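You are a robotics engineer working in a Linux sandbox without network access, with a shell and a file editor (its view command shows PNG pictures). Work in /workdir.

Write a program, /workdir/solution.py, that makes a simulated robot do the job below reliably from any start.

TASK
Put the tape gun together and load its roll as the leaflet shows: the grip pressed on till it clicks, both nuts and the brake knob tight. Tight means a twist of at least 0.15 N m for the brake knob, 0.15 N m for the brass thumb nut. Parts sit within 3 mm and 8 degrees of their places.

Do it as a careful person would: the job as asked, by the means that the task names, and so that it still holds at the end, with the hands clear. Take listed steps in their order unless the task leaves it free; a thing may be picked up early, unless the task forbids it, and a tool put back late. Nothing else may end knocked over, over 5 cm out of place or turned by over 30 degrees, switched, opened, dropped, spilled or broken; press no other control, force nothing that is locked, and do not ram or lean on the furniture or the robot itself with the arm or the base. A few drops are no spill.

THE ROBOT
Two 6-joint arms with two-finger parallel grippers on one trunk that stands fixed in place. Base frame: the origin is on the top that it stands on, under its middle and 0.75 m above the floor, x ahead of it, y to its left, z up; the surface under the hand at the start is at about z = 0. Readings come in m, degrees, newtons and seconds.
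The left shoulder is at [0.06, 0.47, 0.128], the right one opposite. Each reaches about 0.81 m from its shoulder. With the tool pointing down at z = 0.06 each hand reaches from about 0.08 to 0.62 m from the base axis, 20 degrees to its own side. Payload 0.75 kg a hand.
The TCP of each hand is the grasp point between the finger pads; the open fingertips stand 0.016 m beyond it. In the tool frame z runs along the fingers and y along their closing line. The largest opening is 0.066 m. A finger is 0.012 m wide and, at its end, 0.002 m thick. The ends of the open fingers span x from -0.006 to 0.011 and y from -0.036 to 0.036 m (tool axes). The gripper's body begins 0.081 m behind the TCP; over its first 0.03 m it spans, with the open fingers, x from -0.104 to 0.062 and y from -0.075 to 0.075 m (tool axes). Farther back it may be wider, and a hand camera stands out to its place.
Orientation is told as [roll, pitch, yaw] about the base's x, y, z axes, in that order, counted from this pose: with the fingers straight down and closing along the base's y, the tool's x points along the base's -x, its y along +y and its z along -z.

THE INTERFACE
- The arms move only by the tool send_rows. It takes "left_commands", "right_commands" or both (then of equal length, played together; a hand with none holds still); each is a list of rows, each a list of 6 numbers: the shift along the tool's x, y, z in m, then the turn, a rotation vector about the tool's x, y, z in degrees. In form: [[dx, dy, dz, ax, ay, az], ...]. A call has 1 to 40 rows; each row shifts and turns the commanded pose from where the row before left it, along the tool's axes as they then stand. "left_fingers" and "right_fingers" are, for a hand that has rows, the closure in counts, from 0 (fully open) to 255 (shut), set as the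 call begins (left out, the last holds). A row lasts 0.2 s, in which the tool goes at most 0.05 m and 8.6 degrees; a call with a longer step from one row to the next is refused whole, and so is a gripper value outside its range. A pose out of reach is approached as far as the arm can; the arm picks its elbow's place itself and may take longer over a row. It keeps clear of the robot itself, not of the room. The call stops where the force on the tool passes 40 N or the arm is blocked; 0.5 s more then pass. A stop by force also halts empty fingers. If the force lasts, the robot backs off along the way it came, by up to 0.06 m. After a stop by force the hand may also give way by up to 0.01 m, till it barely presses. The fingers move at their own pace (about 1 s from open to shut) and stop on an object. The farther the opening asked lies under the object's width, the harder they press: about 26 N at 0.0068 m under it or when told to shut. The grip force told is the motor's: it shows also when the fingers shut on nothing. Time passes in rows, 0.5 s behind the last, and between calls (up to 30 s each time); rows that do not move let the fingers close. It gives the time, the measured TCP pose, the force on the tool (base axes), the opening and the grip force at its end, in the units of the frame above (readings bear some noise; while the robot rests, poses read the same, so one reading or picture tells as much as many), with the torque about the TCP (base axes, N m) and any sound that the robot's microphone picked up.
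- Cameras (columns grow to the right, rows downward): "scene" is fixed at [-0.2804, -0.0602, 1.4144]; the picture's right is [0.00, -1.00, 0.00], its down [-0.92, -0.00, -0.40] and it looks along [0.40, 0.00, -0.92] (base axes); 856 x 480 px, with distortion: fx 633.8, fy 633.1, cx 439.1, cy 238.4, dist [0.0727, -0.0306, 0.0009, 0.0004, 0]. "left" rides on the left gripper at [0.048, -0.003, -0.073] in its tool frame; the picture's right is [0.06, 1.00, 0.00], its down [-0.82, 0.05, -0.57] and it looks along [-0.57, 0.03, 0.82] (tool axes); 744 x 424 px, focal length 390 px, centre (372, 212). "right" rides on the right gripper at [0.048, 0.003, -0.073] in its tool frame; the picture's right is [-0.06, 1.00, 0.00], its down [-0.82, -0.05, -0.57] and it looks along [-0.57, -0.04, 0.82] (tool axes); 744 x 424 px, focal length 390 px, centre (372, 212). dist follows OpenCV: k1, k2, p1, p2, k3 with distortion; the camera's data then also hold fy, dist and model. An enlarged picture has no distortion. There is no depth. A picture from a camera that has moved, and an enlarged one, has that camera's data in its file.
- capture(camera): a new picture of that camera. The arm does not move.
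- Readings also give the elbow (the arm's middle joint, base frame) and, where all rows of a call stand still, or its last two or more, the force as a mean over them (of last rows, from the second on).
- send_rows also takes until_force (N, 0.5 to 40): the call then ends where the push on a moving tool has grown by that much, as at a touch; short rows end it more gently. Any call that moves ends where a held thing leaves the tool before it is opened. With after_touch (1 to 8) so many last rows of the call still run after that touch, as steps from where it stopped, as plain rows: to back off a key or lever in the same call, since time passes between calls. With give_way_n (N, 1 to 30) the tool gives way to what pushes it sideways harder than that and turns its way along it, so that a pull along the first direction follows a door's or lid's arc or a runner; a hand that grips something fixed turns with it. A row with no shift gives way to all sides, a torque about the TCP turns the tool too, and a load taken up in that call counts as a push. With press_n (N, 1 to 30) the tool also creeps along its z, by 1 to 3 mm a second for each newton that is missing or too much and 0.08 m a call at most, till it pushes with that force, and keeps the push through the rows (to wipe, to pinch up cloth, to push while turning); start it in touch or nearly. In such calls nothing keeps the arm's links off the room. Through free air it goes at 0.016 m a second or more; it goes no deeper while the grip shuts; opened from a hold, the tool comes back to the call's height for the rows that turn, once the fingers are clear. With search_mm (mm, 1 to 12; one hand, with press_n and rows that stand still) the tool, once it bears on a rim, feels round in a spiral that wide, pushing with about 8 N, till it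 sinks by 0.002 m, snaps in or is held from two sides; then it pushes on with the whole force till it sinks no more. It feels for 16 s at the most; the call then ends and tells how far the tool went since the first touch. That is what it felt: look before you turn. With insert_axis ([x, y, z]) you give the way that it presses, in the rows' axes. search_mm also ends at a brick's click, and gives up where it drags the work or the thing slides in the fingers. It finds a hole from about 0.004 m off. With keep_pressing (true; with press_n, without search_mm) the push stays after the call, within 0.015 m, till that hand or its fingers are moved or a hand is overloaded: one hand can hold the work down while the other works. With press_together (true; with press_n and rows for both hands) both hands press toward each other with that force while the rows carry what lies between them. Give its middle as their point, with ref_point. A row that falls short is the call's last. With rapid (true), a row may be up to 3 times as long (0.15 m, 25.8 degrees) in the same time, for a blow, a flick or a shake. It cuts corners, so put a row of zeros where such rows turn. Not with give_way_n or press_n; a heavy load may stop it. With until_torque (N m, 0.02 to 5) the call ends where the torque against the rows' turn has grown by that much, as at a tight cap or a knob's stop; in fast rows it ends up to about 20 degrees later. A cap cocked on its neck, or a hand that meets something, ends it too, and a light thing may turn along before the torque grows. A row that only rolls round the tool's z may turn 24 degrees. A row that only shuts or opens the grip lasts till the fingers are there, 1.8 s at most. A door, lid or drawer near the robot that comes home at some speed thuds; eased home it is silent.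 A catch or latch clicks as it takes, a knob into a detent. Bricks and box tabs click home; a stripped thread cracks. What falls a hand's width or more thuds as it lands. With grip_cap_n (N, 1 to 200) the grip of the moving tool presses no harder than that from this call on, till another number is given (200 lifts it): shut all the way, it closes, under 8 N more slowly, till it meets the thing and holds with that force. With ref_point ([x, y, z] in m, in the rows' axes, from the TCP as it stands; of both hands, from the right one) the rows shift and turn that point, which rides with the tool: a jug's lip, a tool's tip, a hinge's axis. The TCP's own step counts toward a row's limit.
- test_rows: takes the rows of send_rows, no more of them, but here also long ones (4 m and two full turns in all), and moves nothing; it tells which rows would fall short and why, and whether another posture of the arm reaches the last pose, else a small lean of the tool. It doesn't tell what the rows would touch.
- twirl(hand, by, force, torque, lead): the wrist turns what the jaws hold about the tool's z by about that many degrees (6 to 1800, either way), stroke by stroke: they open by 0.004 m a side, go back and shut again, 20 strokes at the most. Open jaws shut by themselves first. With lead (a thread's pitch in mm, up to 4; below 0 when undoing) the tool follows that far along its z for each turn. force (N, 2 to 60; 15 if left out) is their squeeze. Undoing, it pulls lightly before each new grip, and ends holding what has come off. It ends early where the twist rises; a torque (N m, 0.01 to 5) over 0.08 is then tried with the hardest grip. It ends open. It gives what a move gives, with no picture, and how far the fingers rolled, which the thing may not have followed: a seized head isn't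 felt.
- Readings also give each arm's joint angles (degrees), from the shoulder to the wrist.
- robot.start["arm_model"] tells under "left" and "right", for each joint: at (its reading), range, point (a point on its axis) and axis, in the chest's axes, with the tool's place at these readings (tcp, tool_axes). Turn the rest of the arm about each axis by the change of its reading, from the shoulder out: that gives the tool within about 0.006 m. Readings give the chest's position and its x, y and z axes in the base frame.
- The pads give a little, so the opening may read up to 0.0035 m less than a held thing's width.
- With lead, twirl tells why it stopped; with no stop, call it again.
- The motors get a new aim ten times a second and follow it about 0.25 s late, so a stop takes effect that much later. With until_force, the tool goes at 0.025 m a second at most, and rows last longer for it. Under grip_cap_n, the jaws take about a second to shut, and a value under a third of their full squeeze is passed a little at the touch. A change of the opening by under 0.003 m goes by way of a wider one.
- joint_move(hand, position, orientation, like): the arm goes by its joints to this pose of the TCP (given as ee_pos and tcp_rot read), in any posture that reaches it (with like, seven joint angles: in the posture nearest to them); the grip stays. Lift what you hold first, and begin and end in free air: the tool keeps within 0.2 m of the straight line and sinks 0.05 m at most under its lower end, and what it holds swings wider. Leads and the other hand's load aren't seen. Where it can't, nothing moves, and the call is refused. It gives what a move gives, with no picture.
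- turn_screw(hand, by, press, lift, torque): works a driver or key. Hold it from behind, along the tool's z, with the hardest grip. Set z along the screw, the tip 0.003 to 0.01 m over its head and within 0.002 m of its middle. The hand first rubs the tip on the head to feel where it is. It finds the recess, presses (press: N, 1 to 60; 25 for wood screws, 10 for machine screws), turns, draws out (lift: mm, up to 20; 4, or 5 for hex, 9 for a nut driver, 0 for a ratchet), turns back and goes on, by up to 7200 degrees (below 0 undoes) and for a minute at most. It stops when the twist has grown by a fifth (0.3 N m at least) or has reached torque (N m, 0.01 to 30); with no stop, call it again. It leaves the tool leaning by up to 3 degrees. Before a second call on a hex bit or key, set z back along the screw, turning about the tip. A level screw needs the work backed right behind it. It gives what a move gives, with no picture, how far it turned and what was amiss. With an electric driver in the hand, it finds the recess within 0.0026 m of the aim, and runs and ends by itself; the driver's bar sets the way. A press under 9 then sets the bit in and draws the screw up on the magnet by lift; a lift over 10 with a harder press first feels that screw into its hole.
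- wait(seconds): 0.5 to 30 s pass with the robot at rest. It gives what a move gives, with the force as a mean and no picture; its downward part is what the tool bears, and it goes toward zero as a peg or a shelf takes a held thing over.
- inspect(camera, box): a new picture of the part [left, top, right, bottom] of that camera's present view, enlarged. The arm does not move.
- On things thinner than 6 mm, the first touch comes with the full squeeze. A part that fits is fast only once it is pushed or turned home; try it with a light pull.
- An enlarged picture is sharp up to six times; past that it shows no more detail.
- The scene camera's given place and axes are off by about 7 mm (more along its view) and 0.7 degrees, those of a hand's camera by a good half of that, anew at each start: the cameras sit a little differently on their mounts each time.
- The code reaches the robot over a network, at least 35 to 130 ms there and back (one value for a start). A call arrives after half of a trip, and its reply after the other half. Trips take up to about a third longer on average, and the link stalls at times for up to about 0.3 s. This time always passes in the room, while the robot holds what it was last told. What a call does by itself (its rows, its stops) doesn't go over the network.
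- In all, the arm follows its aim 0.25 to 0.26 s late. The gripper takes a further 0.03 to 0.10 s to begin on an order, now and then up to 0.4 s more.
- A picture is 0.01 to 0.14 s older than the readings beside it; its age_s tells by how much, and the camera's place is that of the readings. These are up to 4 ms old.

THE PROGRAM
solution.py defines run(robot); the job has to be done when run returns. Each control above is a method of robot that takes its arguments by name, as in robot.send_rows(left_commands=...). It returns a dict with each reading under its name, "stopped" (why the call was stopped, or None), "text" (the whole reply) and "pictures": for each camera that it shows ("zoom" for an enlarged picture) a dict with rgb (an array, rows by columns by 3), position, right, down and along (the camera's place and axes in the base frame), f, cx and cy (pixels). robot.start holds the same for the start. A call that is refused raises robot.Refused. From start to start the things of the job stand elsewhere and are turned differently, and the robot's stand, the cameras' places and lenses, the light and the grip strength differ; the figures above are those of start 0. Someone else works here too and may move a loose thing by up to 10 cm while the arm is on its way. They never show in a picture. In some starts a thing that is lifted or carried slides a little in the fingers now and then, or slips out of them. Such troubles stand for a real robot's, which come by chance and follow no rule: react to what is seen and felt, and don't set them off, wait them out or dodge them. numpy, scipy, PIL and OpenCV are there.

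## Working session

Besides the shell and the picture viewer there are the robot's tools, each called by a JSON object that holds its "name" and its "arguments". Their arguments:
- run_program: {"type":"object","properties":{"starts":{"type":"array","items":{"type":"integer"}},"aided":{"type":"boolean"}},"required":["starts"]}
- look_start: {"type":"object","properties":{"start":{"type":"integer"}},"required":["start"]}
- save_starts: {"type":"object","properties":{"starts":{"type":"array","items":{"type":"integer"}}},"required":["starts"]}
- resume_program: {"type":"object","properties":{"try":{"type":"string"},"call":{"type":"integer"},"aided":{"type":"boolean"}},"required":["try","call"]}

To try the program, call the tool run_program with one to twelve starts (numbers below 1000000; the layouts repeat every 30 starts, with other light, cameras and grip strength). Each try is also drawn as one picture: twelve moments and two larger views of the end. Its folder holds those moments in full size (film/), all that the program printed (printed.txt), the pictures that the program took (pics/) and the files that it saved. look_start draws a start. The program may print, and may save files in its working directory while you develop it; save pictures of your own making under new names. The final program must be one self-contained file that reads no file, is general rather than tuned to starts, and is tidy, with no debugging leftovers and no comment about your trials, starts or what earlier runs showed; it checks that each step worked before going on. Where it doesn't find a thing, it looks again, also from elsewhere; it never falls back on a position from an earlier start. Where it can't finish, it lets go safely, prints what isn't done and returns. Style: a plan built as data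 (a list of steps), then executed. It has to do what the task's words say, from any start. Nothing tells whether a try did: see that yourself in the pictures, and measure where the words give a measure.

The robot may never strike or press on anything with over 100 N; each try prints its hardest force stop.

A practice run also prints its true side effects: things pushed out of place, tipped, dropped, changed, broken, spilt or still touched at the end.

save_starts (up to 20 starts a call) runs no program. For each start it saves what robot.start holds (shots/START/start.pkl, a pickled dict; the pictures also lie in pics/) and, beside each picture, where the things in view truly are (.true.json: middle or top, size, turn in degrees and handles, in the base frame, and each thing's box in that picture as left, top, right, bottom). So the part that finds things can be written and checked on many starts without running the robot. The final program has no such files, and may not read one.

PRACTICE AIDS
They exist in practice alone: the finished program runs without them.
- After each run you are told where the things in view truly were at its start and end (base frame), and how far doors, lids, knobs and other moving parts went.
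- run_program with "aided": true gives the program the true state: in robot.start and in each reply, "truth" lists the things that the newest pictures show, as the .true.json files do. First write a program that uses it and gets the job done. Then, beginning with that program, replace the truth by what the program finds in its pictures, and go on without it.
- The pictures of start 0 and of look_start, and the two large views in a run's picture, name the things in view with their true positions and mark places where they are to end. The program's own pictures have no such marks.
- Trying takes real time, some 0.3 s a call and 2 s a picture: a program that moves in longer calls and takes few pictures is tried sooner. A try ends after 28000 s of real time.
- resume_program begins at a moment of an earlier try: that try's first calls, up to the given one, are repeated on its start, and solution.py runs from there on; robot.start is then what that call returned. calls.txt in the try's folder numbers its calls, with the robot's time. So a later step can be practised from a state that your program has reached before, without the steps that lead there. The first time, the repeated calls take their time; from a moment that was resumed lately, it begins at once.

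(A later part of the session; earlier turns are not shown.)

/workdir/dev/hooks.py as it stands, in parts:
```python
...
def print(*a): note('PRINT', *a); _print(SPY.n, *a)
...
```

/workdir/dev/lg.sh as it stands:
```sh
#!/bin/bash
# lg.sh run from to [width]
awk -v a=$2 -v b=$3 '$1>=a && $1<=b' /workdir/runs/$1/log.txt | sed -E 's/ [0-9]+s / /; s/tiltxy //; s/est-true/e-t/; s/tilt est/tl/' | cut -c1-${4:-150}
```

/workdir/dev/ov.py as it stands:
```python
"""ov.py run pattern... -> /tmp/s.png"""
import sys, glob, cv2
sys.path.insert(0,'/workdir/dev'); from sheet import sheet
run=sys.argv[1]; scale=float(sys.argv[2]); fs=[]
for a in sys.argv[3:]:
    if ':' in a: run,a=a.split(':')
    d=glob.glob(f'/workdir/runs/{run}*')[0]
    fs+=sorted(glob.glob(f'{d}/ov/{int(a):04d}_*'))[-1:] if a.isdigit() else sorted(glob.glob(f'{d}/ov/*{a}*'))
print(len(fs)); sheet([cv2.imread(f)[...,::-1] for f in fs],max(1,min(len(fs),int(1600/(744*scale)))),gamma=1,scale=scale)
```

{"name": "run_program", "arguments": {"starts": [66,67,68,69,70,71,72,73,74,75,76,77], "aided": true}}

```text
start 66: the program ran to its end; ended at 1729 s after 1152 calls; force stops 0; side effects: none; picture: runs/031_start66/film.png
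truly, at the start (base frame, m): tape gun frame middle [0.298, 0.016, 0.048], turned -88.0 degrees; green brake washer middle [0.347, 0.196, 0.018], turned -91.0 degrees; orange roll hub middle [0.222, 0.209, 0.035], turned -91.0 degrees; brown tape roll middle [0.337, 0.321, 0.032], turned -91.0 degrees; white retaining disc middle [0.219, 0.339, 0.013], turned -91.0 degrees; brake spring middle [0.199, -0.33, 0.014], turned -92.0 degrees; black press roller middle [0.377, -0.187, 0.034], turned -92.0 degrees; white guide roller middle [0.375, -0.242, 0.034], turned -92.0 degrees; yellow tape wiper middle [0.364, -0.331, 0.034], turned -92.0 degrees; blue side bar middle [0.303, -0.204, 0.019], turned -92.0 degrees; brake knob middle [0.199, -0.277, 0.016], turned -92.0 degrees; brass thumb nut middle [0.205, -0.17, 0.015], turned -92.0 degrees; brass thumb nut middle [0.203, -0.22, 0.015], turned -92.0 degrees; red grip shell middle [0.259, -0.309, 0.016], turned -92.0 degrees; roller board middle [0.287, -0.258, 0.011], turned -92.0 degrees; tape gun leaflet middle [0.531, -0.251, 0.133], turned -92.0 degrees
truly, at the end (base frame, m): tape gun frame middle [0.306, 0.021, 0.048], turned -88.0 degrees; brown tape roll middle [0.358, 0.099, 0.035], turned -91.0 degrees; white retaining disc middle [0.358, 0.099, 0.066], turned -81.0 degrees; black press roller middle [0.249, 0.056, 0.03], turned -17.0 degrees; white guide roller middle [0.288, 0.022, 0.03], turned -95.0 degrees; yellow tape wiper middle [0.244, 0.112, 0.03], turned -88.0 degrees; blue side bar middle [0.259, 0.062, 0.06], turned -88.0 degrees; brake knob middle [0.358, 0.099, 0.091], turned -115.0 degrees; brass thumb nut middle [0.288, 0.022, 0.069], turned -110.0 degrees; brass thumb nut middle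 [0.23, 0.101, 0.069], turned -105.0 degrees; red grip shell middle [0.366, -0.036, 0.024], turned -88.0 degrees; reel board middle [0.279, 0.277, 0.012], turned -92.0 degrees; packing tape roll middle [0.29, 0.489, 0.024], turned -86.0 degrees; roller board middle [0.28, -0.264, 0.011], turned -93.0 degrees; tape gun leaflet middle [0.531, -0.251, 0.133], turned -92.0 degrees; small flat box lid middle [0.513, 0.43, 0.034], turned to -0.0 degrees (shut 0.0, open 170.0)
truly, parts that move: free end of the full spare tape roll turns from -10 (shut) to 178 (open) degrees: 0 at the start, 0 to 0 on the way, 0 at the end; gashed adapter box lid turns from 0 (shut) to 170 (open) degrees: -0 at the start, -0 to -0 on the way, -0 at the end; flat adapter box lid turns from 0 (shut) to 170 (open) degrees: -0 at the start, -0 to -0 on the way, -0 at the end; small flat box lid turns from 0 (shut) to 170 (open) degrees: -0 at the start, -0 to -0 on the way, -0 at the end
96 put the guide roller on: the right arm was stopped: stopped in row 2 (right hand): the held thing left the tool; the commanded pose is now the measured one
868 put the brake spring on: the spring is not where it was
884 put the brake spring on: the spring is not where it was
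1149 done, t 1724 first nut twist 0.23 second nut twist 0.24 knob twist 0.24

start 67: the program ran to its end; ended at 1518 s after 1056 calls; force stops 0; side effects: none; picture: runs/031_start67/film.png
truly, at the start (base frame, m): tape gun frame middle [0.277, 0.007, 0.048], turned -78.0 degrees; green brake washer middle [0.346, 0.21, 0.018], turned -91.0 degrees; orange roll hub middle [0.222, 0.222, 0.035], turned -91.0 degrees; brown tape roll middle [0.335, 0.335, 0.032], turned -91.0 degrees; white retaining disc middle [0.218, 0.352, 0.013], turned -91.0 degrees; brake spring middle [0.184, -0.328, 0.014], turned -93.0 degrees; black press roller middle [0.364, -0.186, 0.034], turned -93.0 degrees; white guide roller middle [0.361, -0.241, 0.034], turned -93.0 degrees; yellow tape wiper middle [0.349, -0.329, 0.034], turned -93.0 degrees; blue side bar middle [0.289, -0.202, 0.019], turned -93.0 degrees; brake knob middle [0.185, -0.275, 0.016], turned -93.0 degrees; brass thumb nut middle [0.191, -0.168, 0.015], turned -93.0 degrees; brass thumb nut middle [0.189, -0.218, 0.015], turned -93.0 degrees; red grip shell middle [0.244, -0.307, 0.016], turned -93.0 degrees; roller board middle [0.273, -0.257, 0.011], turned -93.0 degrees; tape gun leaflet middle [0.544, -0.26, 0.133], turned -98.0 degrees
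truly, at the end (base frame, m): tape gun frame middle [0.275, 0.012, 0.048], turned -74.0 degrees; orange roll hub middle [0.306, 0.1, 0.035], turned -90.0 degrees; brown tape roll middle [0.168, -0.048, 0.024], turned -64.0 degrees; white retaining disc middle [0.217, 0.355, 0.013], turned -92.0 degrees; brake spring middle [0.18, -0.334, 0.014], turned -92.0 degrees; black press roller middle [0.212, 0.032, 0.03], turned -2.0 degrees; white guide roller middle [0.258, 0.009, 0.03], turned -92.0 degrees; yellow tape wiper middle [0.194, 0.085, 0.03], turned -74.0 degrees; blue side bar middle [0.22, 0.04, 0.06], turned -74.0 degrees; brake knob middle [0.181, -0.281, 0.016], turned -92.0 degrees; brass thumb nut middle [0.257, 0.009, 0.069], turned -94.0 degrees; brass thumb nut middle [0.182, 0.071, 0.069], turned -111.0 degrees; red grip shell middle [0.348, -0.028, 0.024], turned -74.0 degrees; reel board middle [0.281, 0.288, 0.012], turned -92.0 degrees; roller board middle [0.269, -0.263, 0.011], turned -92.0 degrees; packing tape roll middle [0.326, 0.5, 0.024], turned -73.0 degrees
truly, parts that move: gashed adapter box lid turns from 0 (shut) to 170 (open) degrees: -0 at the start, -0 to -0 on the way, -0 at the end; flat adapter box lid turns from 0 (shut) to 170 (open) degrees: -0 at the start, -0 to -0 on the way, -0 at the end
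749 load the roll: the frame is not where it was
791 load the roll: the frame is not where it was
836 load the roll: the frame is not where it was
875 load the roll: the frame is not where it was
922 load the roll: the frame is not where it was
966 load the roll: the frame is not where it was
1004 load the roll: the frame is not where it was
1043 load the roll: the frame is not where it was
1043 GAVE UP at 15 load the roll

start 68: the program ran to its end; ended at 1936 s after 1239 calls; force stops 0; side effects: none; picture: runs/031_start68/film.png
truly, at the start (base frame, m): tape gun frame middle [0.29, -0.012, 0.048], turned -89.0 degrees; green brake washer middle [0.32, 0.2, 0.018], turned -98.0 degrees; orange roll hub middle [0.198, 0.226, 0.035], turned -98.0 degrees; brown tape roll middle [0.324, 0.325, 0.032], turned -98.0 degrees; white retaining disc middle [0.209, 0.356, 0.013], turned -98.0 degrees; brake spring middle [0.194, -0.34, 0.014], turned -89.0 degrees; black press roller middle [0.364, -0.187, 0.034], turned -89.0 degrees; white guide roller middle [0.365, -0.242, 0.034], turned -89.0 degrees; yellow tape wiper middle [0.359, -0.331, 0.034], turned -89.0 degrees; blue side bar middle [0.29, -0.208, 0.019], turned -89.0 degrees; brake knob middle [0.191, -0.287, 0.016], turned -89.0 degrees; brass thumb nut middle [0.191, -0.18, 0.015], turned -89.0 degrees; brass thumb nut middle [0.192, -0.23, 0.015], turned -89.0 degrees; red grip shell middle [0.253, -0.316, 0.016], turned -89.0 degrees; roller board middle [0.278, -0.263, 0.011], turned -89.0 degrees; gashed adapter box lid middle [0.586, 0.049, 0.048], turned to -0.0 degrees (shut 0.0, open 170.0)
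truly, at the end (base frame, m): tape gun frame middle [0.297, -0.007, 0.048], turned -89.0 degrees; brown tape roll middle [0.351, 0.071, 0.035], turned -97.0 degrees; white retaining disc middle [0.35, 0.071, 0.066], turned -95.0 degrees; black press roller middle [0.241, 0.029, 0.03], turned -14.0 degrees; white guide roller middle [0.279, -0.006, 0.03], turned 7.0 degrees; yellow tape wiper middle [0.237, 0.084, 0.03], turned -89.0 degrees; blue side bar middle [0.251, 0.034, 0.06], turned -89.0 degrees; brake knob middle [0.35, 0.07, 0.091], turned -110.0 degrees; brass thumb nut middle [0.222, 0.074, 0.069], turned -97.0 degrees; brass thumb nut middle [0.279, -0.006, 0.069], turned -125.0 degrees; red grip shell middle [0.357, -0.065, 0.024], turned -89.0 degrees; reel board middle [0.264, 0.285, 0.012], turned -98.0 degrees; roller board middle [0.274, -0.267, 0.011], turned -89.0 degrees; packing tape roll middle [0.354, 0.511, 0.024], turned -84.0 degrees; small flat box lid middle [0.513, 0.43, 0.034], turned to -0.0 degrees (shut 0.0, open 170.0); free end of the full spare tape roll middle [0.074, 0.689, 0.234], turned to 0.0 degrees (shut -10.0, open 178.0)
truly, parts that move: gashed adapter box lid turns from 0 (shut) to 170 (open) degrees: -0 at the start, -0 to -0 on the way, -0 at the end; small flat box lid turns from 0 (shut) to 170 (open) degrees: -0 at the start, -0 to -0 on the way, -0 at the end; free end of the full spare tape roll turns from -10 (shut) to 178 (open) degrees: 0 at the start, 0 to 0 on the way, 0 at the end
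542 start the second nut: the second nut is not where it was
1236 done, t 1930 first nut twist 0.17 first nut twist 0.10 first nut twist 0.20 second nut twist 0.03 second nut twist 0.23 knob twist 0.22

start 69: the program ran to its end; ended at 2188 s after 1397 calls; force stops 0; side effects: none; picture: runs/031_start69/film.png
truly, at the start (base frame, m): tape gun frame middle [0.283, 0.013, 0.048], turned -94.0 degrees; green brake washer middle [0.389, 0.204, 0.018], turned -90.0 degrees; orange roll hub middle [0.264, 0.215, 0.035], turned -90.0 degrees; brown tape roll middle [0.377, 0.329, 0.032], turned -90.0 degrees; white retaining disc middle [0.259, 0.345, 0.013], turned -90.0 degrees; brake spring middle [0.179, -0.342, 0.014], turned -87.0 degrees; black press roller middle [0.345, -0.184, 0.034], turned -87.0 degrees; white guide roller middle [0.347, -0.239, 0.034], turned -87.0 degrees; yellow tape wiper middle [0.343, -0.329, 0.034], turned -87.0 degrees; blue side bar middle [0.272, -0.208, 0.019], turned -87.0 degrees; brake knob middle [0.174, -0.289, 0.016], turned -87.0 degrees; brass thumb nut middle [0.172, -0.182, 0.015], turned -87.0 degrees; brass thumb nut middle [0.174, -0.232, 0.015], turned -87.0 degrees; red grip shell middle [0.237, -0.316, 0.016], turned -87.0 degrees; roller board middle [0.26, -0.263, 0.011], turned -87.0 degrees; tape gun leaflet middle [0.535, -0.355, 0.133], turned -79.0 degrees
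truly, at the end (base frame, m): tape gun frame middle [0.289, 0.022, 0.048], turned -95.0 degrees; brown tape roll middle [0.349, 0.094, 0.035], turned -72.0 degrees; white retaining disc middle [0.349, 0.094, 0.066], turned -79.0 degrees; brake spring middle [0.349, 0.094, 0.077], turned -79.0 degrees; black press roller middle [0.236, 0.063, 0.03], turned -90.0 degrees; white guide roller middle [0.271, 0.025, 0.03], turned -72.0 degrees; yellow tape wiper middle [0.238, 0.118, 0.03], turned -95.0 degrees; blue side bar middle [0.247, 0.067, 0.06], turned -95.0 degrees; brake knob middle [0.349, 0.094, 0.091], turned -120.0 degrees; brass thumb nut middle [0.221, 0.109, 0.069], turned -96.0 degrees; brass thumb nut middle [0.271, 0.025, 0.069], turned -95.0 degrees; red grip shell middle [0.343, -0.041, 0.024], turned -95.0 degrees; roller board middle [0.258, -0.266, 0.011], turned -88.0 degrees; reel board middle [0.322, 0.281, 0.012], turned -90.0 degrees; packing tape roll middle [0.304, 0.514, 0.024], turned -90.0 degrees; tape gun leaflet middle [0.535, -0.355, 0.133], turned -79.0 degrees
truly, parts that move: gashed adapter box lid turns from 0 (shut) to 170 (open) degrees: -0 at the start, -0 to -0 on the way, -0 at the end; flat adapter box lid turns from 0 (shut) to 170 (open) degrees: -0 at the start, -0 to -0 on the way, -0 at the end; small flat box lid turns from 0 (shut) to 170 (open) degrees: -0 at the start, -0 to -0 on the way, -0 at the end
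1092 put the brake spring on: the spring is nowhere to be seen
1394 done, t 2182 first nut twist 0.18 second nut twist 0.20 knob twist 0.28

start 70: the program ran to its end; ended at 2238 s after 1410 calls; force stops 0; side effects: none; picture: runs/031_start70/film.png
truly, at the start (base frame, m): tape gun frame middle [0.255, -0.005, 0.048], turned -89.0 degrees; green brake washer middle [0.367, 0.198, 0.018], turned -95.0 degrees; orange roll hub middle [0.244, 0.219, 0.035], turned -95.0 degrees; brown tape roll middle [0.365, 0.324, 0.032], turned -95.0 degrees; white retaining disc middle [0.248, 0.349, 0.013], turned -95.0 degrees; brake spring middle [0.184, -0.343, 0.014], turned -89.0 degrees; black press roller middle [0.354, -0.19, 0.034], turned -89.0 degrees; white guide roller middle [0.355, -0.245, 0.034], turned -89.0 degrees; yellow tape wiper middle [0.349, -0.335, 0.034], turned -89.0 degrees; blue side bar middle [0.281, -0.212, 0.019], turned -89.0 degrees; brake knob middle [0.181, -0.29, 0.016], turned -89.0 degrees; brass thumb nut middle [0.181, -0.183, 0.015], turned -89.0 degrees; brass thumb nut middle [0.182, -0.233, 0.015], turned -89.0 degrees; red grip shell middle [0.242, -0.319, 0.016], turned -89.0 degrees; roller board middle [0.268, -0.267, 0.011], turned -89.0 degrees; tape gun leaflet middle [0.554, -0.33, 0.133], turned -88.0 degrees
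truly, at the end (base frame, m): tape gun frame middle [0.252, -0.005, 0.048], turned -85.0 degrees; brown tape roll middle [0.3, 0.076, 0.035], turned -106.0 degrees; white retaining disc middle [0.299, 0.076, 0.066], turned -79.0 degrees; black press roller middle [0.193, 0.026, 0.03], turned -100.0 degrees; white guide roller middle [0.234, -0.005, 0.03], turned -98.0 degrees; yellow tape wiper middle [0.185, 0.082, 0.03], turned -85.0 degrees; blue side bar middle [0.203, 0.033, 0.06], turned -85.0 degrees; brake knob middle [0.299, 0.076, 0.091], turned -112.0 degrees; brass thumb nut middle [0.171, 0.07, 0.069], turned -120.0 degrees; brass thumb nut middle [0.234, -0.005, 0.069], turned -106.0 degrees; red grip shell middle [0.316, -0.058, 0.024], turned -85.0 degrees; roller board middle [0.263, -0.271, 0.011], turned -89.0 degrees; reel board middle [0.302, 0.285, 0.012], turned -95.0 degrees; packing tape roll middle [0.347, 0.513, 0.024], turned -87.0 degrees; tape gun leaflet middle [0.554, -0.33, 0.133], turned -88.0 degrees; small flat box lid middle [0.513, 0.43, 0.034], turned to -0.0 degrees (shut 0.0, open 170.0)
truly, parts that move: gashed adapter box lid turns from 0 (shut) to 170 (open) degrees: -0 at the start, -0 to -0 on the way, -0 at the end; flat adapter box lid turns from 0 (shut) to 170 (open) degrees: -0 at the start, -0 to -0 on the way, -0 at the end; small flat box lid turns from 0 (shut) to 170 (open) degrees: -0 at the start, -0 to -0 on the way, -0 at the end
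53 press the grip on: the grip has slipped in the fingers
863 put the retaining disc on: the disc does not go onto its post
997 put the retaining disc on: the disc does not go onto its post
1404 done, t 2228 first nut twist 0.26 second nut twist 0.27 knob twist 0.26

start 71: the program ran to its end; ended at 1686 s after 1067 calls; force stops 0; side effects: none; picture: runs/031_start71/film.png
truly, at the start (base frame, m): tape gun frame middle [0.288, 0.006, 0.048], turned -87.0 degrees; green brake washer middle [0.353, 0.195, 0.018], turned -100.0 degrees; orange roll hub middle [0.232, 0.227, 0.035], turned -100.0 degrees; brown tape roll middle [0.363, 0.32, 0.032], turned -100.0 degrees; white retaining disc middle [0.249, 0.356, 0.013], turned -100.0 degrees; brake spring middle [0.191, -0.338, 0.014], turned -88.0 degrees; black press roller middle [0.358, -0.181, 0.034], turned -88.0 degrees; white guide roller middle [0.36, -0.236, 0.034], turned -88.0 degrees; yellow tape wiper middle [0.356, -0.326, 0.034], turned -88.0 degrees; blue side bar middle [0.285, -0.204, 0.019], turned -88.0 degrees; brake knob middle [0.187, -0.285, 0.016], turned -88.0 degrees; brass thumb nut middle [0.185, -0.178, 0.015], turned -88.0 degrees; brass thumb nut middle [0.187, -0.228, 0.015], turned -88.0 degrees; red grip shell middle [0.249, -0.313, 0.016], turned -88.0 degrees; roller board middle [0.273, -0.26, 0.011], turned -88.0 degrees; tape gun leaflet middle [0.527, -0.249, 0.133], turned -87.0 degrees
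truly, at the end (base frame, m): tape gun frame middle [0.287, 0.014, 0.048], turned -87.0 degrees; brown tape roll middle [0.339, 0.093, 0.035], turned -113.0 degrees; white retaining disc middle [0.337, 0.093, 0.066], turned -98.0 degrees; black press roller middle [0.23, 0.049, 0.03], turned -100.0 degrees; white guide roller middle [0.27, 0.015, 0.03], turned -100.0 degrees; yellow tape wiper middle [0.224, 0.104, 0.03], turned -87.0 degrees; blue side bar middle [0.239, 0.054, 0.06], turned -87.0 degrees; brake knob middle [0.338, 0.093, 0.091], turned -109.0 degrees; brass thumb nut middle [0.21, 0.092, 0.069], turned -109.0 degrees; brass thumb nut middle [0.269, 0.015, 0.069], turned -109.0 degrees; red grip shell middle [0.349, -0.041, 0.024], turned -87.0 degrees; roller board middle [0.262, -0.268, 0.011], turned -89.0 degrees; reel board middle [0.295, 0.288, 0.012], turned -101.0 degrees; packing tape roll middle [0.363, 0.507, 0.024], turned -77.0 degrees; tape gun leaflet middle [0.527, -0.249, 0.133], turned -87.0 degrees; small flat box lid middle [0.513, 0.43, 0.034], turned to -0.0 degrees (shut 0.0, open 170.0)
truly, parts that move: gashed adapter box lid turns from 0 (shut) to 170 (open) degrees: -0 at the start, -0 to -0 on the way, -0 at the end; flat adapter box lid turns from 0 (shut) to 170 (open) degrees: -0 at the start, -0 to -0 on the way, -0 at the end; small flat box lid turns from 0 (shut) to 170 (open) degrees: -0 at the start, -0 to -0 on the way, -0 at the end; long box lid turns from 0 (shut) to 170 (open) degrees: -0 at the start, -0 to -0 on the way, -0 at the end
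1064 done, t 1680 first nut twist 0.23 second nut twist 0.26 knob twist 0.25

start 72: the program ran to its end; ended at 1587 s after 1085 calls; force stops 0; side effects: none; picture: runs/031_start72/film.png
truly, at the start (base frame, m): tape gun frame middle [0.252, -0.004, 0.048], turned -78.0 degrees; green brake washer middle [0.328, 0.201, 0.018], turned -95.0 degrees; orange roll hub middle [0.205, 0.222, 0.035], turned -95.0 degrees; brown tape roll middle [0.327, 0.326, 0.032], turned -95.0 degrees; white retaining disc middle [0.211, 0.352, 0.013], turned -95.0 degrees; brake spring middle [0.2, -0.34, 0.014], turned -90.0 degrees; black press roller middle [0.373, -0.19, 0.034], turned -90.0 degrees; white guide roller middle [0.373, -0.245, 0.034], turned -90.0 degrees; yellow tape wiper middle [0.365, -0.334, 0.034], turned -90.0 degrees; blue side bar middle [0.299, -0.21, 0.019], turned -90.0 degrees; brake knob middle [0.198, -0.287, 0.016], turned -90.0 degrees; brass thumb nut middle [0.2, -0.18, 0.015], turned -90.0 degrees; brass thumb nut middle [0.2, -0.23, 0.015], turned -90.0 degrees; red grip shell middle [0.259, -0.317, 0.016], turned -90.0 degrees; roller board middle [0.285, -0.265, 0.011], turned -90.0 degrees; tape gun leaflet middle [0.545, -0.336, 0.133], turned -91.0 degrees
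truly, at the end (base frame, m): tape gun frame middle [0.257, -0.002, 0.048], turned -75.0 degrees; orange roll hub middle [0.29, 0.086, 0.035], turned -94.0 degrees; brown tape roll middle [0.167, -0.07, 0.024], turned -16.0 degrees; white retaining disc middle [0.21, 0.354, 0.013], turned -96.0 degrees; brake spring middle [0.194, -0.339, 0.014], turned -91.0 degrees; black press roller middle [0.194, 0.02, 0.03], turned -7.0 degrees; white guide roller middle [0.239, -0.005, 0.03], turned -7.0 degrees; yellow tape wiper middle [0.176, 0.073, 0.03], turned -75.0 degrees; blue side bar middle [0.202, 0.026, 0.06], turned -75.0 degrees; brake knob middle [0.194, -0.286, 0.016], turned -91.0 degrees; brass thumb nut middle [0.239, -0.005, 0.069], turned -94.0 degrees; brass thumb nut middle [0.165, 0.058, 0.069], turned -112.0 degrees; red grip shell middle [0.329, -0.043, 0.024], turned -75.0 degrees; reel board middle [0.27, 0.283, 0.012], turned -96.0 degrees; roller board middle [0.281, -0.266, 0.011], turned -91.0 degrees; packing tape roll middle [0.334, 0.498, 0.024], turned -94.0 degrees
truly, parts that move: gashed adapter box lid turns from 0 (shut) to 170 (open) degrees: -0 at the start, -0 to -0 on the way, -0 at the end; flat adapter box lid turns from 0 (shut) to 170 (open) degrees: -0 at the start, -0 to -0 on the way, -0 at the end
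769 load the roll: the frame is not where it was
817 load the roll: the frame is not where it was
862 load the roll: the frame is not where it was
908 load the roll: the frame is not where it was
948 load the roll: the frame is not where it was
985 load the roll: the frame is not where it was
1027 load the roll: the frame is not where it was
1071 load the roll: the frame is not where it was
1071 GAVE UP at 15 load the roll

start 73: the program ran to its end; ended at 2836 s after 1642 calls; force stops 0; side effects: none; picture: runs/031_start73/film.png
truly, at the start (base frame, m): tape gun frame middle [0.287, -0.013, 0.048], turned -90.0 degrees; green brake washer middle [0.349, 0.194, 0.018], turned -92.0 degrees; orange roll hub middle [0.224, 0.208, 0.035], turned -92.0 degrees; brown tape roll middle [0.34, 0.32, 0.032], turned -92.0 degrees; white retaining disc middle [0.222, 0.338, 0.013], turned -92.0 degrees; brake spring middle [0.189, -0.332, 0.014], turned -88.0 degrees; black press roller middle [0.355, -0.175, 0.034], turned -88.0 degrees; white guide roller middle [0.358, -0.23, 0.034], turned -88.0 degrees; yellow tape wiper middle [0.353, -0.32, 0.034], turned -88.0 degrees; blue side bar middle [0.282, -0.198, 0.019], turned -88.0 degrees; brake knob middle [0.184, -0.279, 0.016], turned -88.0 degrees; brass thumb nut middle [0.182, -0.172, 0.015], turned -88.0 degrees; brass thumb nut middle [0.184, -0.222, 0.015], turned -88.0 degrees; red grip shell middle [0.247, -0.307, 0.016], turned -88.0 degrees; roller board middle [0.27, -0.254, 0.011], turned -88.0 degrees; tape gun leaflet middle [0.543, -0.326, 0.133], turned -79.0 degrees
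truly, at the end (base frame, m): tape gun frame middle [0.297, -0.012, 0.048], turned -90.0 degrees; brown tape roll middle [0.352, 0.064, 0.035], turned -94.0 degrees; white retaining disc middle [0.351, 0.064, 0.066], turned -88.0 degrees; brake spring middle [0.351, 0.064, 0.077], turned -90.0 degrees; black press roller middle [0.241, 0.026, 0.03], turned -101.0 degrees; yellow tape wiper middle [0.238, 0.081, 0.03], turned -90.0 degrees; blue side bar middle [0.251, 0.03, 0.06], turned -90.0 degrees; brake knob middle [0.18, -0.282, 0.016], turned -88.0 degrees; brass thumb nut middle [0.223, 0.07, 0.069], turned -109.0 degrees; brass thumb nut middle [0.279, -0.01, 0.069], turned -107.0 degrees; red grip shell middle [0.355, -0.07, 0.024], turned -90.0 degrees; roller board middle [0.266, -0.257, 0.011], turned -88.0 degrees; reel board middle [0.283, 0.274, 0.012], turned -92.0 degrees; packing tape roll middle [0.349, 0.485, 0.024], turned -86.0 degrees; tape gun leaflet middle [0.543, -0.326, 0.133], turned -79.0 degrees; long box lid middle [0.596, 0.304, 0.079], turned to -0.0 degrees (shut 0.0, open 170.0)
truly, parts that move: gashed adapter box lid turns from 0 (shut) to 170 (open) degrees: -0 at the start, -0 to -0 on the way, -0 at the end; flat adapter box lid turns from 0 (shut) to 170 (open) degrees: -0 at the start, -0 to -0 on the way, -0 at the end; long box lid turns from 0 (shut) to 170 (open) degrees: -0 at the start, -0 to -0 on the way, -0 at the end
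318 put the side bar on: the side bar has slipped in the fingers
973 put the brake spring on: the spring does not show on the frame
1066 put the brake spring on: the spring is nowhere to be seen
1161 put the brake spring on: the spring is nowhere to be seen
1256 put the brake spring on: the spring is nowhere to be seen
1351 put the brake spring on: the spring is nowhere to be seen
1446 put the brake spring on: the spring is nowhere to be seen
1541 put the brake spring on: the spring is nowhere to be seen
1636 put the brake spring on: the spring is nowhere to be seen
1636 GAVE UP at 17 put the brake spring on

start 74: the program ran to its end; ended at 2856 s after 1664 calls; force stops 0; side effects: none; picture: runs/031_start74/film.png
truly, at the start (base frame, m): tape gun frame middle [0.289, -0.011, 0.048], turned -86.0 degrees; green brake washer middle [0.336, 0.185, 0.018], turned -106.0 degrees; orange roll hub middle [0.219, 0.229, 0.035], turned -106.0 degrees; brown tape roll middle [0.358, 0.308, 0.032], turned -106.0 degrees; white retaining disc middle [0.249, 0.355, 0.013], turned -106.0 degrees; brake spring middle [0.193, -0.332, 0.014], turned -90.0 degrees; black press roller middle [0.365, -0.182, 0.034], turned -90.0 degrees; white guide roller middle [0.365, -0.237, 0.034], turned -90.0 degrees; yellow tape wiper middle [0.358, -0.326, 0.034], turned -90.0 degrees; blue side bar middle [0.291, -0.202, 0.019], turned -90.0 degrees; brake knob middle [0.191, -0.279, 0.016], turned -90.0 degrees; brass thumb nut middle [0.192, -0.172, 0.015], turned -90.0 degrees; brass thumb nut middle [0.192, -0.222, 0.015], turned -90.0 degrees; red grip shell middle [0.252, -0.309, 0.016], turned -90.0 degrees; roller board middle [0.277, -0.257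, 0.011], turned -90.0 degrees; gashed adapter box lid middle [0.586, 0.049, 0.048], turned to -0.0 degrees (shut 0.0, open 170.0)
truly, at the end (base frame, m): tape gun frame middle [0.282, -0.012, 0.048], turned -80.0 degrees; brown tape roll middle [0.322, 0.072, 0.035], turned -113.0 degrees; white retaining disc middle [0.321, 0.073, 0.066], turned -97.0 degrees; black press roller middle [0.22, 0.015, 0.03], turned -5.0 degrees; white guide roller middle [0.263, -0.013, 0.03], turned -4.0 degrees; yellow tape wiper middle [0.207, 0.069, 0.03], turned -80.0 degrees; blue side bar middle [0.229, 0.021, 0.06], turned -80.0 degrees; brake knob middle [0.321, 0.073, 0.091], turned -106.0 degrees; brass thumb nut middle [0.194, 0.056, 0.069], turned -98.0 degrees; brass thumb nut middle [0.264, -0.013, 0.069], turned -101.0 degrees; red grip shell middle [0.35, -0.059, 0.024], turned -79.0 degrees; reel board middle [0.287, 0.282, 0.012], turned -107.0 degrees; roller board middle [0.273, -0.263, 0.011], turned -90.0 degrees; packing tape roll middle [0.309, 0.523, 0.024], turned -88.0 degrees; tape gun leaflet middle [0.553, -0.359, 0.133], turned -89.0 degrees; small flat box lid middle [0.513, 0.431, 0.034], turned to -0.0 degrees (shut 0.0, open 170.0)
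truly, parts that move: gashed adapter box lid turns from 0 (shut) to 170 (open) degrees: -0 at the start, -0 to -0 on the way, -0 at the end; flat adapter box lid turns from 0 (shut) to 170 (open) degrees: -0 at the start, -0 to -0 on the way, -0 at the end; small flat box lid turns from 0 (shut) to 170 (open) degrees: -0 at the start, -0 to -0 on the way, -0 at the end; long box lid turns from 0 (shut) to 170 (open) degrees: -0 at the start, -0 to -0 on the way, -0 at the end
847 put the retaining disc on: the disc does not go onto its post
988 put the brake spring on: the spring does not show on the frame
1081 put the brake spring on: the spring is nowhere to be seen
1176 put the brake spring on: the spring is nowhere to be seen
1271 put the brake spring on: the spring is nowhere to be seen
1366 put the brake spring on: the spring is nowhere to be seen
1461 put the brake spring on: the spring is nowhere to be seen
1661 done, t 2850 first nut twist 0.27 second nut twist 0.24 knob twist 0.23

start 75: the program ran to its end; ended at 2089 s after 1302 calls; force stops 1, the hardest at 40 N; side effects: none; picture: runs/031_start75/film.png
truly, at the start (base frame, m): tape gun frame middle [0.29, -0.023, 0.048], turned -90.0 degrees; green brake washer middle [0.363, 0.205, 0.018], turned -100.0 degrees; orange roll hub middle [0.242, 0.237, 0.035], turned -100.0 degrees; brown tape roll middle [0.372, 0.331, 0.032], turned -100.0 degrees; white retaining disc middle [0.259, 0.366, 0.013], turned -100.0 degrees; brake spring middle [0.181, -0.337, 0.014], turned -93.0 degrees; black press roller middle [0.362, -0.197, 0.034], turned -93.0 degrees; white guide roller middle [0.359, -0.251, 0.034], turned -93.0 degrees; yellow tape wiper middle [0.346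, -0.34, 0.034], turned -93.0 degrees; blue side bar middle [0.287, -0.213, 0.019], turned -93.0 degrees; brake knob middle [0.182, -0.284, 0.016], turned -93.0 degrees; brass thumb nut middle [0.189, -0.177, 0.015], turned -93.0 degrees; brass thumb nut middle [0.187, -0.227, 0.015], turned -93.0 degrees; red grip shell middle [0.241, -0.317, 0.016], turned -93.0 degrees; roller board middle [0.27, -0.267, 0.011], turned -93.0 degrees; gashed adapter box lid middle [0.586, 0.049, 0.048], turned to -0.0 degrees (shut 0.0, open 170.0)
truly, at the end (base frame, m): tape gun frame middle [0.253, -0.025, 0.048], turned -98.0 degrees; brown tape roll middle [0.318, 0.044, 0.035], turned -64.0 degrees; white retaining disc middle [0.317, 0.043, 0.066], turned -93.0 degrees; brake spring middle [0.317, 0.043, 0.077], turned -83.0 degrees; black press roller middle [0.202, 0.019, 0.03], turned -26.0 degrees; yellow tape wiper middle [0.207, 0.074, 0.03], turned -98.0 degrees; blue side bar middle [0.213, 0.022, 0.06], turned -99.0 degrees; brake knob middle [0.317, 0.043, 0.091], turned -124.0 degrees; brass thumb nut middle [0.191, 0.066, 0.069], turned -119.0 degrees; brass thumb nut middle [0.235, -0.021, 0.069], turned -118.0 degrees; red grip shell middle [0.303, -0.091, 0.024], turned -98.0 degrees; roller board middle [0.264, -0.272, 0.011], turned -93.0 degrees; reel board middle [0.309, 0.293, 0.012], turned -100.0 degrees; packing tape roll middle [0.343, 0.515, 0.024], turned -84.0 degrees; free end of the full spare tape roll middle [0.074, 0.689, 0.234], turned to 0.0 degrees (shut -10.0, open 178.0); small flat box lid middle [0.513, 0.43, 0.034], turned to -0.0 degrees (shut 0.0, open 170.0)
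truly, parts that move: gashed adapter box lid turns from 0 (shut) to 170 (open) degrees: -0 at the start, -0 to -0 on the way, -0 at the end; flat adapter box lid turns from 0 (shut) to 170 (open) degrees: -0 at the start, -0 to -0 on the way, -0 at the end; free end of the full spare tape roll turns from -10 (shut) to 178 (open) degrees: 0 at the start, 0 to 0 on the way, 0 at the end; small flat box lid turns from 0 (shut) to 170 (open) degrees: -0 at the start, -0 to -0 on the way, -0 at the end
505 tighten the first nut: the first nut was missed by the fingers
1299 done, t 2083 first nut twist 0.03 first nut twist 0.00 first nut twist 0.23 second nut twist 0.07 second nut twist 0.07 second nut twist 0.12 second nut twist 0.23 knob twist 0.23

start 76: the program ran to its end; ended at 1879 s after 1206 calls; force stops 0; side effects: none; picture: runs/031_start76/film.png
truly, at the start (base frame, m): tape gun frame middle [0.241, 0.003, 0.048], turned -87.0 degrees; green brake washer middle [0.345, 0.191, 0.018], turned -99.0 degrees; orange roll hub middle [0.223, 0.221, 0.035], turned -99.0 degrees; brown tape roll middle [0.352, 0.317, 0.032], turned -99.0 degrees; white retaining disc middle [0.237, 0.35, 0.013], turned -99.0 degrees; brake spring middle [0.182, -0.338, 0.014], turned -91.0 degrees; black press roller middle [0.357, -0.19, 0.034], turned -91.0 degrees; white guide roller middle [0.356, -0.245, 0.034], turned -91.0 degrees; yellow tape wiper middle [0.347, -0.334, 0.034], turned -91.0 degrees; blue side bar middle [0.282, -0.209, 0.019], turned -91.0 degrees; brake knob middle [0.18, -0.284, 0.016], turned -91.0 degrees; brass thumb nut middle [0.184, -0.178, 0.015], turned -91.0 degrees; brass thumb nut middle [0.183, -0.228,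 0.015], turned -91.0 degrees; red grip shell middle [0.241, -0.315, 0.016], turned -91.0 degrees; roller board middle [0.268, -0.263, 0.011], turned -91.0 degrees; reel board middle [0.292, 0.275, 0.012], turned -99.0 degrees
truly, at the end (base frame, m): tape gun frame middle [0.248, 0.016, 0.048], turned -87.0 degrees; brown tape roll middle [0.298, 0.094, 0.035], turned -96.0 degrees; white retaining disc middle [0.297, 0.095, 0.066], turned -97.0 degrees; black press roller middle [0.19, 0.049, 0.03], turned -102.0 degrees; white guide roller middle [0.23, 0.017, 0.03], turned -105.0 degrees; yellow tape wiper middle [0.185, 0.105, 0.03], turned -87.0 degrees; blue side bar middle [0.2, 0.055, 0.06], turned -87.0 degrees; brake knob middle [0.298, 0.095, 0.091], turned -113.0 degrees; brass thumb nut middle [0.17, 0.093, 0.069], turned -106.0 degrees; brass thumb nut middle [0.23, 0.016, 0.069], turned -108.0 degrees; red grip shell middle [0.31, -0.039, 0.024], turned -87.0 degrees; reel board middle [0.288, 0.28, 0.012], turned -99.0 degrees; roller board middle [0.264, -0.267, 0.011], turned -91.0 degrees; packing tape roll middle [0.352, 0.498, 0.024], turned -96.0 degrees; tape gun leaflet middle [0.529, -0.358, 0.133], turned -83.0 degrees; small flat box lid middle [0.513, 0.43, 0.034], turned to -0.0 degrees (shut 0.0, open 170.0)
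truly, parts that move: flat adapter box lid turns from 0 (shut) to 170 (open) degrees: -0 at the start, -0 to -0 on the way, -0 at the end; small flat box lid turns from 0 (shut) to 170 (open) degrees: -0 at the start, -0 to -0 on the way, -0 at the end
1203 done, t 1873 first nut twist 0.24 second nut twist 0.21 knob twist 0.23

start 77: the program ran to its end; ended at 1767 s after 1148 calls; force stops 0; side effects: none; picture: runs/031_start77/film.png
truly, at the start (base frame, m): tape gun frame middle [0.248, 0.004, 0.048], turned -86.0 degrees; green brake washer middle [0.329, 0.203, 0.018], turned -94.0 degrees; orange roll hub middle [0.205, 0.222, 0.035], turned -94.0 degrees; brown tape roll middle [0.325, 0.329, 0.032], turned -94.0 degrees; white retaining disc middle [0.209, 0.352, 0.013], turned -94.0 degrees; brake spring middle [0.194, -0.333, 0.014], turned -92.0 degrees; black press roller middle [0.372, -0.19, 0.034], turned -92.0 degrees; white guide roller middle [0.37, -0.245, 0.034], turned -92.0 degrees; yellow tape wiper middle [0.359, -0.334, 0.034], turned -92.0 degrees; blue side bar middle [0.298, -0.207, 0.019], turned -92.0 degrees; brake knob middle [0.194, -0.28, 0.016], turned -92.0 degrees; brass thumb nut middle [0.2, -0.174, 0.015], turned -92.0 degrees; brass thumb nut middle [0.198, -0.224, 0.015], turned -92.0 degrees; red grip shell middle [0.254, -0.313, 0.016], turned -92.0 degrees; roller board middle [0.282, -0.262, 0.011], turned -92.0 degrees; reel board middle [0.27, 0.283, 0.012], turned -94.0 degrees
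truly, at the end (base frame, m): tape gun frame middle [0.256, 0.01, 0.048], turned -82.0 degrees; brown tape roll middle [0.298, 0.092, 0.035], turned -86.0 degrees; white retaining disc middle [0.298, 0.093, 0.066], turned -84.0 degrees; black press roller middle [0.195, 0.038, 0.03], turned -9.0 degrees; white guide roller middle [0.238, 0.009, 0.03], turned -28.0 degrees; yellow tape wiper middle [0.185, 0.093, 0.03], turned -82.0 degrees; blue side bar middle [0.205, 0.045, 0.06], turned -81.0 degrees; brake knob middle [0.298, 0.094, 0.091], turned -103.0 degrees; brass thumb nut middle [0.171, 0.08, 0.069], turned -101.0 degrees; brass thumb nut middle [0.238, 0.009, 0.069], turned -100.0 degrees; red grip shell middle [0.323, -0.039, 0.024], turned -82.0 degrees; reel board middle [0.264, 0.289, 0.012], turned -94.0 degrees; roller board middle [0.277, -0.271, 0.011], turned -91.0 degrees; packing tape roll middle [0.376, 0.511, 0.024], turned -81.0 degrees; small flat box lid middle [0.513, 0.431, 0.034], turned to -0.0 degrees (shut 0.0, open 170.0); free end of the full spare tape roll middle [0.074, 0.69, 0.234], turned to 0.0 degrees (shut -10.0, open 178.0)
truly, parts that move: gashed adapter box lid turns from 0 (shut) to 170 (open) degrees: -0 at the start, -0 to -0 on the way, -0 at the end; flat adapter box lid turns from 0 (shut) to 170 (open) degrees: -0 at the start, -0 to -0 on the way, -0 at the end; small flat box lid turns from 0 (shut) to 170 (open) degrees: -0 at the start, -0 to -0 on the way, -0 at the end; free end of the full spare tape roll turns from -10 (shut) to 178 (open) degrees: 0 at the start, 0 to 0 on the way, 0 at the end
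1142 done, t 1757 first nut twist 0.21 second nut twist 0.09 second nut twist 0.08 second nut twist 0.11 second nut twist 0.21 knob twist 0.20
```

```bash
cd /workdir; cp -r dev/src dev/src_v5b; dev/lg.sh 031_start67 744 752 200; dev/lg.sh 031_start72 764 770 200; python3 dev/ov.py 031_start67 0.6 749 791; cp /tmp/s.png /tmp/s1.png; python3 dev/ov.py 031_start72 0.6 769 817; python3 -c "
import cv2,numpy as np
a=cv2.imread('/tmp/s1.png');b=cv2.imread('/tmp/s.png');print(a.shape,b.shape);w=min(a.shape[1],b.shape[1]);cv2.imwrite('/tmp/s.png',np.vstack([a[:,:w],b[:,:w]]))"
```

```text
744 fingers 0.0 -> 16.8 33.0
745 lift 25 z 93.4 push -11.7
746 track left fits 1 roll 0.97/48
746 roll in left [2.9 -46.3 48.3] [0.4 0.2] yaw -0.2 e-t [-1.9 -0.5 3.] tl 1.6 true 2 yaw -93.0
747 lift 59 z 164.7 push -11.8
748 travel left [320.8 143.9 174.5] yaw -14 floor 154 miss [2.9 -3. 5.]
749 track left fits 1 roll 0.95/47
749 roll in left [3.1 -46.3 48.3] [0.2 0.2] yaw -0.2 e-t [-0.2 -0.6 1.7] tl 1.4 true 1 yaw -91.0
749 PRINT load the roll: the frame is not where it was
764 fingers 0.0 -> 15.8 32.6
765 lift 25 z 91.1 push -15.5
766 track left fits 1 roll 0.84/36
766 roll in left [1.4 -48. 48.5] [1.1 2.4] yaw 0.3 e-t [5.2 -0.8 1.2] tl 1.9 true 1 yaw -95.0
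767 lift 65 z 162.1 push -17.8
768 travel left [306.6 130.3 176.5] yaw -15 floor 155 miss [0.7 -2.2 8.5]
769 track left fits 1 roll 0.91/39
769 roll in left [1. -48.5 48.6] [1.4 3.] yaw 0.3 e-t [3.2 -0.5 4.3] tl 0.5 true 3 yaw -96.0
769 PRINT load the roll: the frame is not where it was
2
2
(254, 892, 3) (254, 892, 3)
```

View /tmp/s.png

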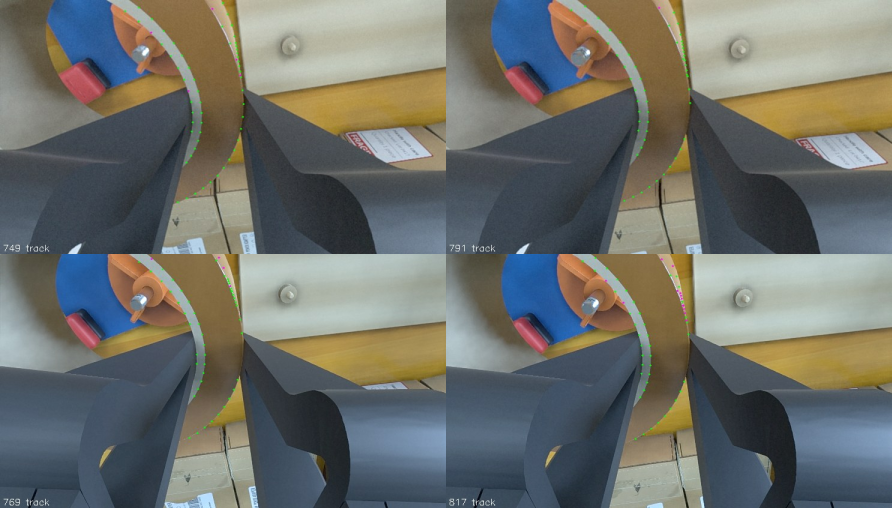

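```bash
cd /workdir; for r in runs/028_start* runs/031_start*; do awk '/STEP 15/{f=1} /STEP 16/{f=0} f && /travel left/{t=$0} f && /track left.*frame/ && n++<3 {sub(/.*fits /,""); sub(/.*yaw/,"yaw",t); printf "%s | ", $0} END{print t}' $r/log.txt | sed "s/^/${r: -2} /" | cut -c1-230; done
```

```text
54 2 ~frame 1.00/8, grip 0.95/86 | 2 ~frame 1.00/6, grip 0.95/80 | 2 frame 0.80/16, grip 0.96/87, hub 1.00/28, roll 0.80/94 | yaw -9 floor 155 miss [0.3 -2.4 8.2]
55 2 ~frame 1.00/12, grip 0.91/83 | 2 ~frame 1.00/11, grip 0.93/85 | 2 frame 0.85/20, grip 0.88/51, hub 1.00/24, roll 0.97/115 | yaw -11 floor 155 miss [0.6 -1.9 9.2]
56 
57 
58 2 ~frame 1.00/9, grip 0.95/86 | 2 ~frame 1.00/9, grip 0.94/76 | 2 frame 0.81/17, grip 0.96/54, hub 1.00/24, roll 0.97/99 | yaw -10 floor 155 miss [-0.5 -2.3 7.8]
59 
60 2 ~frame 1.00/14, grip 0.88/80 | 2 ~frame 1.00/7, grip 0.99/67 | 2 frame 0.79/15, grip 0.80/70, hub 1.00/24, roll 0.94/106 | yaw -8 floor 155 miss [-0.1 -3.1 6.5]
61 2 frame 0.98/40, guide roller 1.00/26, ~press roller 0.35/5, side bar 1.00/31, first nut 0.92/67, wiper 1.00/37, hub 0.66/64 | 2 frame 0.94/52, grip 0.91/57, side bar 0.97/29, second nut 0.91/62, wiper 0.93/76, hub 0.67/65 | 2 
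62 
63 2 ~frame 1.00/12, grip 0.97/88 | 2 ~frame 1.00/11, grip 1.00/91 | 2 frame 0.88/21, grip 0.94/54, hub 1.00/24, roll 0.96/108 | yaw -6 floor 154 miss [-0.2 -0. 7.]
64 2 ~frame 1.00/11, grip 0.87/79 | 2 ~frame 1.00/4, grip 1.00/64 | 2 ~frame 0.59/11, grip 0.82/69, hub 1.00/25, roll 0.97/104 | yaw -5 floor 153 miss [-1.1 -0.1 9.]
65 2 ~frame 1.00/12, grip 0.95/86 | 2 ~frame 1.00/6, grip 1.00/55 | 2 ~frame 0.70/12, grip 0.96/73, hub 1.00/24, roll 0.98/107 | yaw -4 floor 156 miss [1.5 -2.8 7.7]
66 2 ~frame 1.00/13, grip 0.86/78 | 2 ~frame 1.00/9, grip 0.85/77 | 2 frame 0.89/23, grip 0.87/52, hub 0.97/23, roll 0.99/112 | yaw -12 floor 154 miss [-0. -6.1 7.5]
67 1056 1518s travel left [220. 360. 240.] yaw -0 floor 103 miss [-3. 2.8 3.8]
68 2 ~frame 1.00/11, grip 0.97/88 | 2 ~frame 1.00/9, grip 0.98/89 | 2 frame 1.00/25, grip 0.95/56, hub 1.00/25, roll 0.98/111 | yaw -13 floor 155 miss [-0. -2.2 10.9]
69 2 ~frame 1.00/14, grip 0.99/90 | 2 ~frame 1.00/11, grip 0.98/89 | 2 frame 0.92/23, grip 0.94/55, hub 1.00/26, roll 0.97/116 | yaw -19 floor 155 miss [1.4 -1.8 10.3]
70 2 ~frame 1.00/13, grip 0.95/86 | 2 ~frame 1.00/11, grip 0.92/84 | 2 frame 0.80/19, grip 0.87/48, hub 0.97/23, roll 0.99/110 | yaw -11 floor 154 miss [0.7 -2.1 9.]
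71 2 ~frame 1.00/10, grip 0.92/83 | 2 ~frame 1.00/8, grip 0.90/81 | 2 frame 0.85/20, grip 0.89/50, hub 1.00/24, roll 0.97/102 | yaw -11 floor 154 miss [0. -1.5 10.9]
72 1085 1587s travel left [220. 360. 240.] yaw -0 floor 102 miss [-3. 2.8 3.9]
73 2 ~frame 1.00/13, grip 0.97/88 | 2 ~frame 1.00/11, grip 0.91/80 | 2 frame 0.88/21, grip 0.95/53, hub 0.97/23, roll 0.99/112 | yaw -14 floor 153 miss [0.1 -3.7 8.2]
74 2 ~frame 1.00/13, grip 0.92/84 | 2 ~frame 1.00/12, grip 0.91/83 | 2 frame 0.77/19, grip 0.81/47, hub 0.97/23, roll 0.93/106 | yaw -7 floor 155 miss [-1.5 -1.7 9.7]
75 2 ~frame 1.00/11, grip 0.90/82 | 2 ~frame 1.00/14, grip 0.85/74 | 2 frame 0.89/23, grip 0.79/49, hub 0.97/23, roll 0.97/111 | yaw -25 floor 155 miss [-0.5 0.5 9.1]
76 2 ~frame 1.00/10, grip 0.96/87 | 2 ~frame 1.00/9, grip 0.96/87 | 2 frame 0.85/19, grip 0.84/47, hub 1.00/24, roll 0.97/103 | yaw -13 floor 154 miss [-1.4 -2. 7.6]
77 2 frame 1.00/15, grip 0.96/87 | 2 ~frame 1.00/11, grip 0.91/83 | 2 frame 0.80/20, grip 0.92/54, hub 0.97/24, roll 0.96/123 | yaw -9 floor 154 miss [0.9 -3.1 9.]
```

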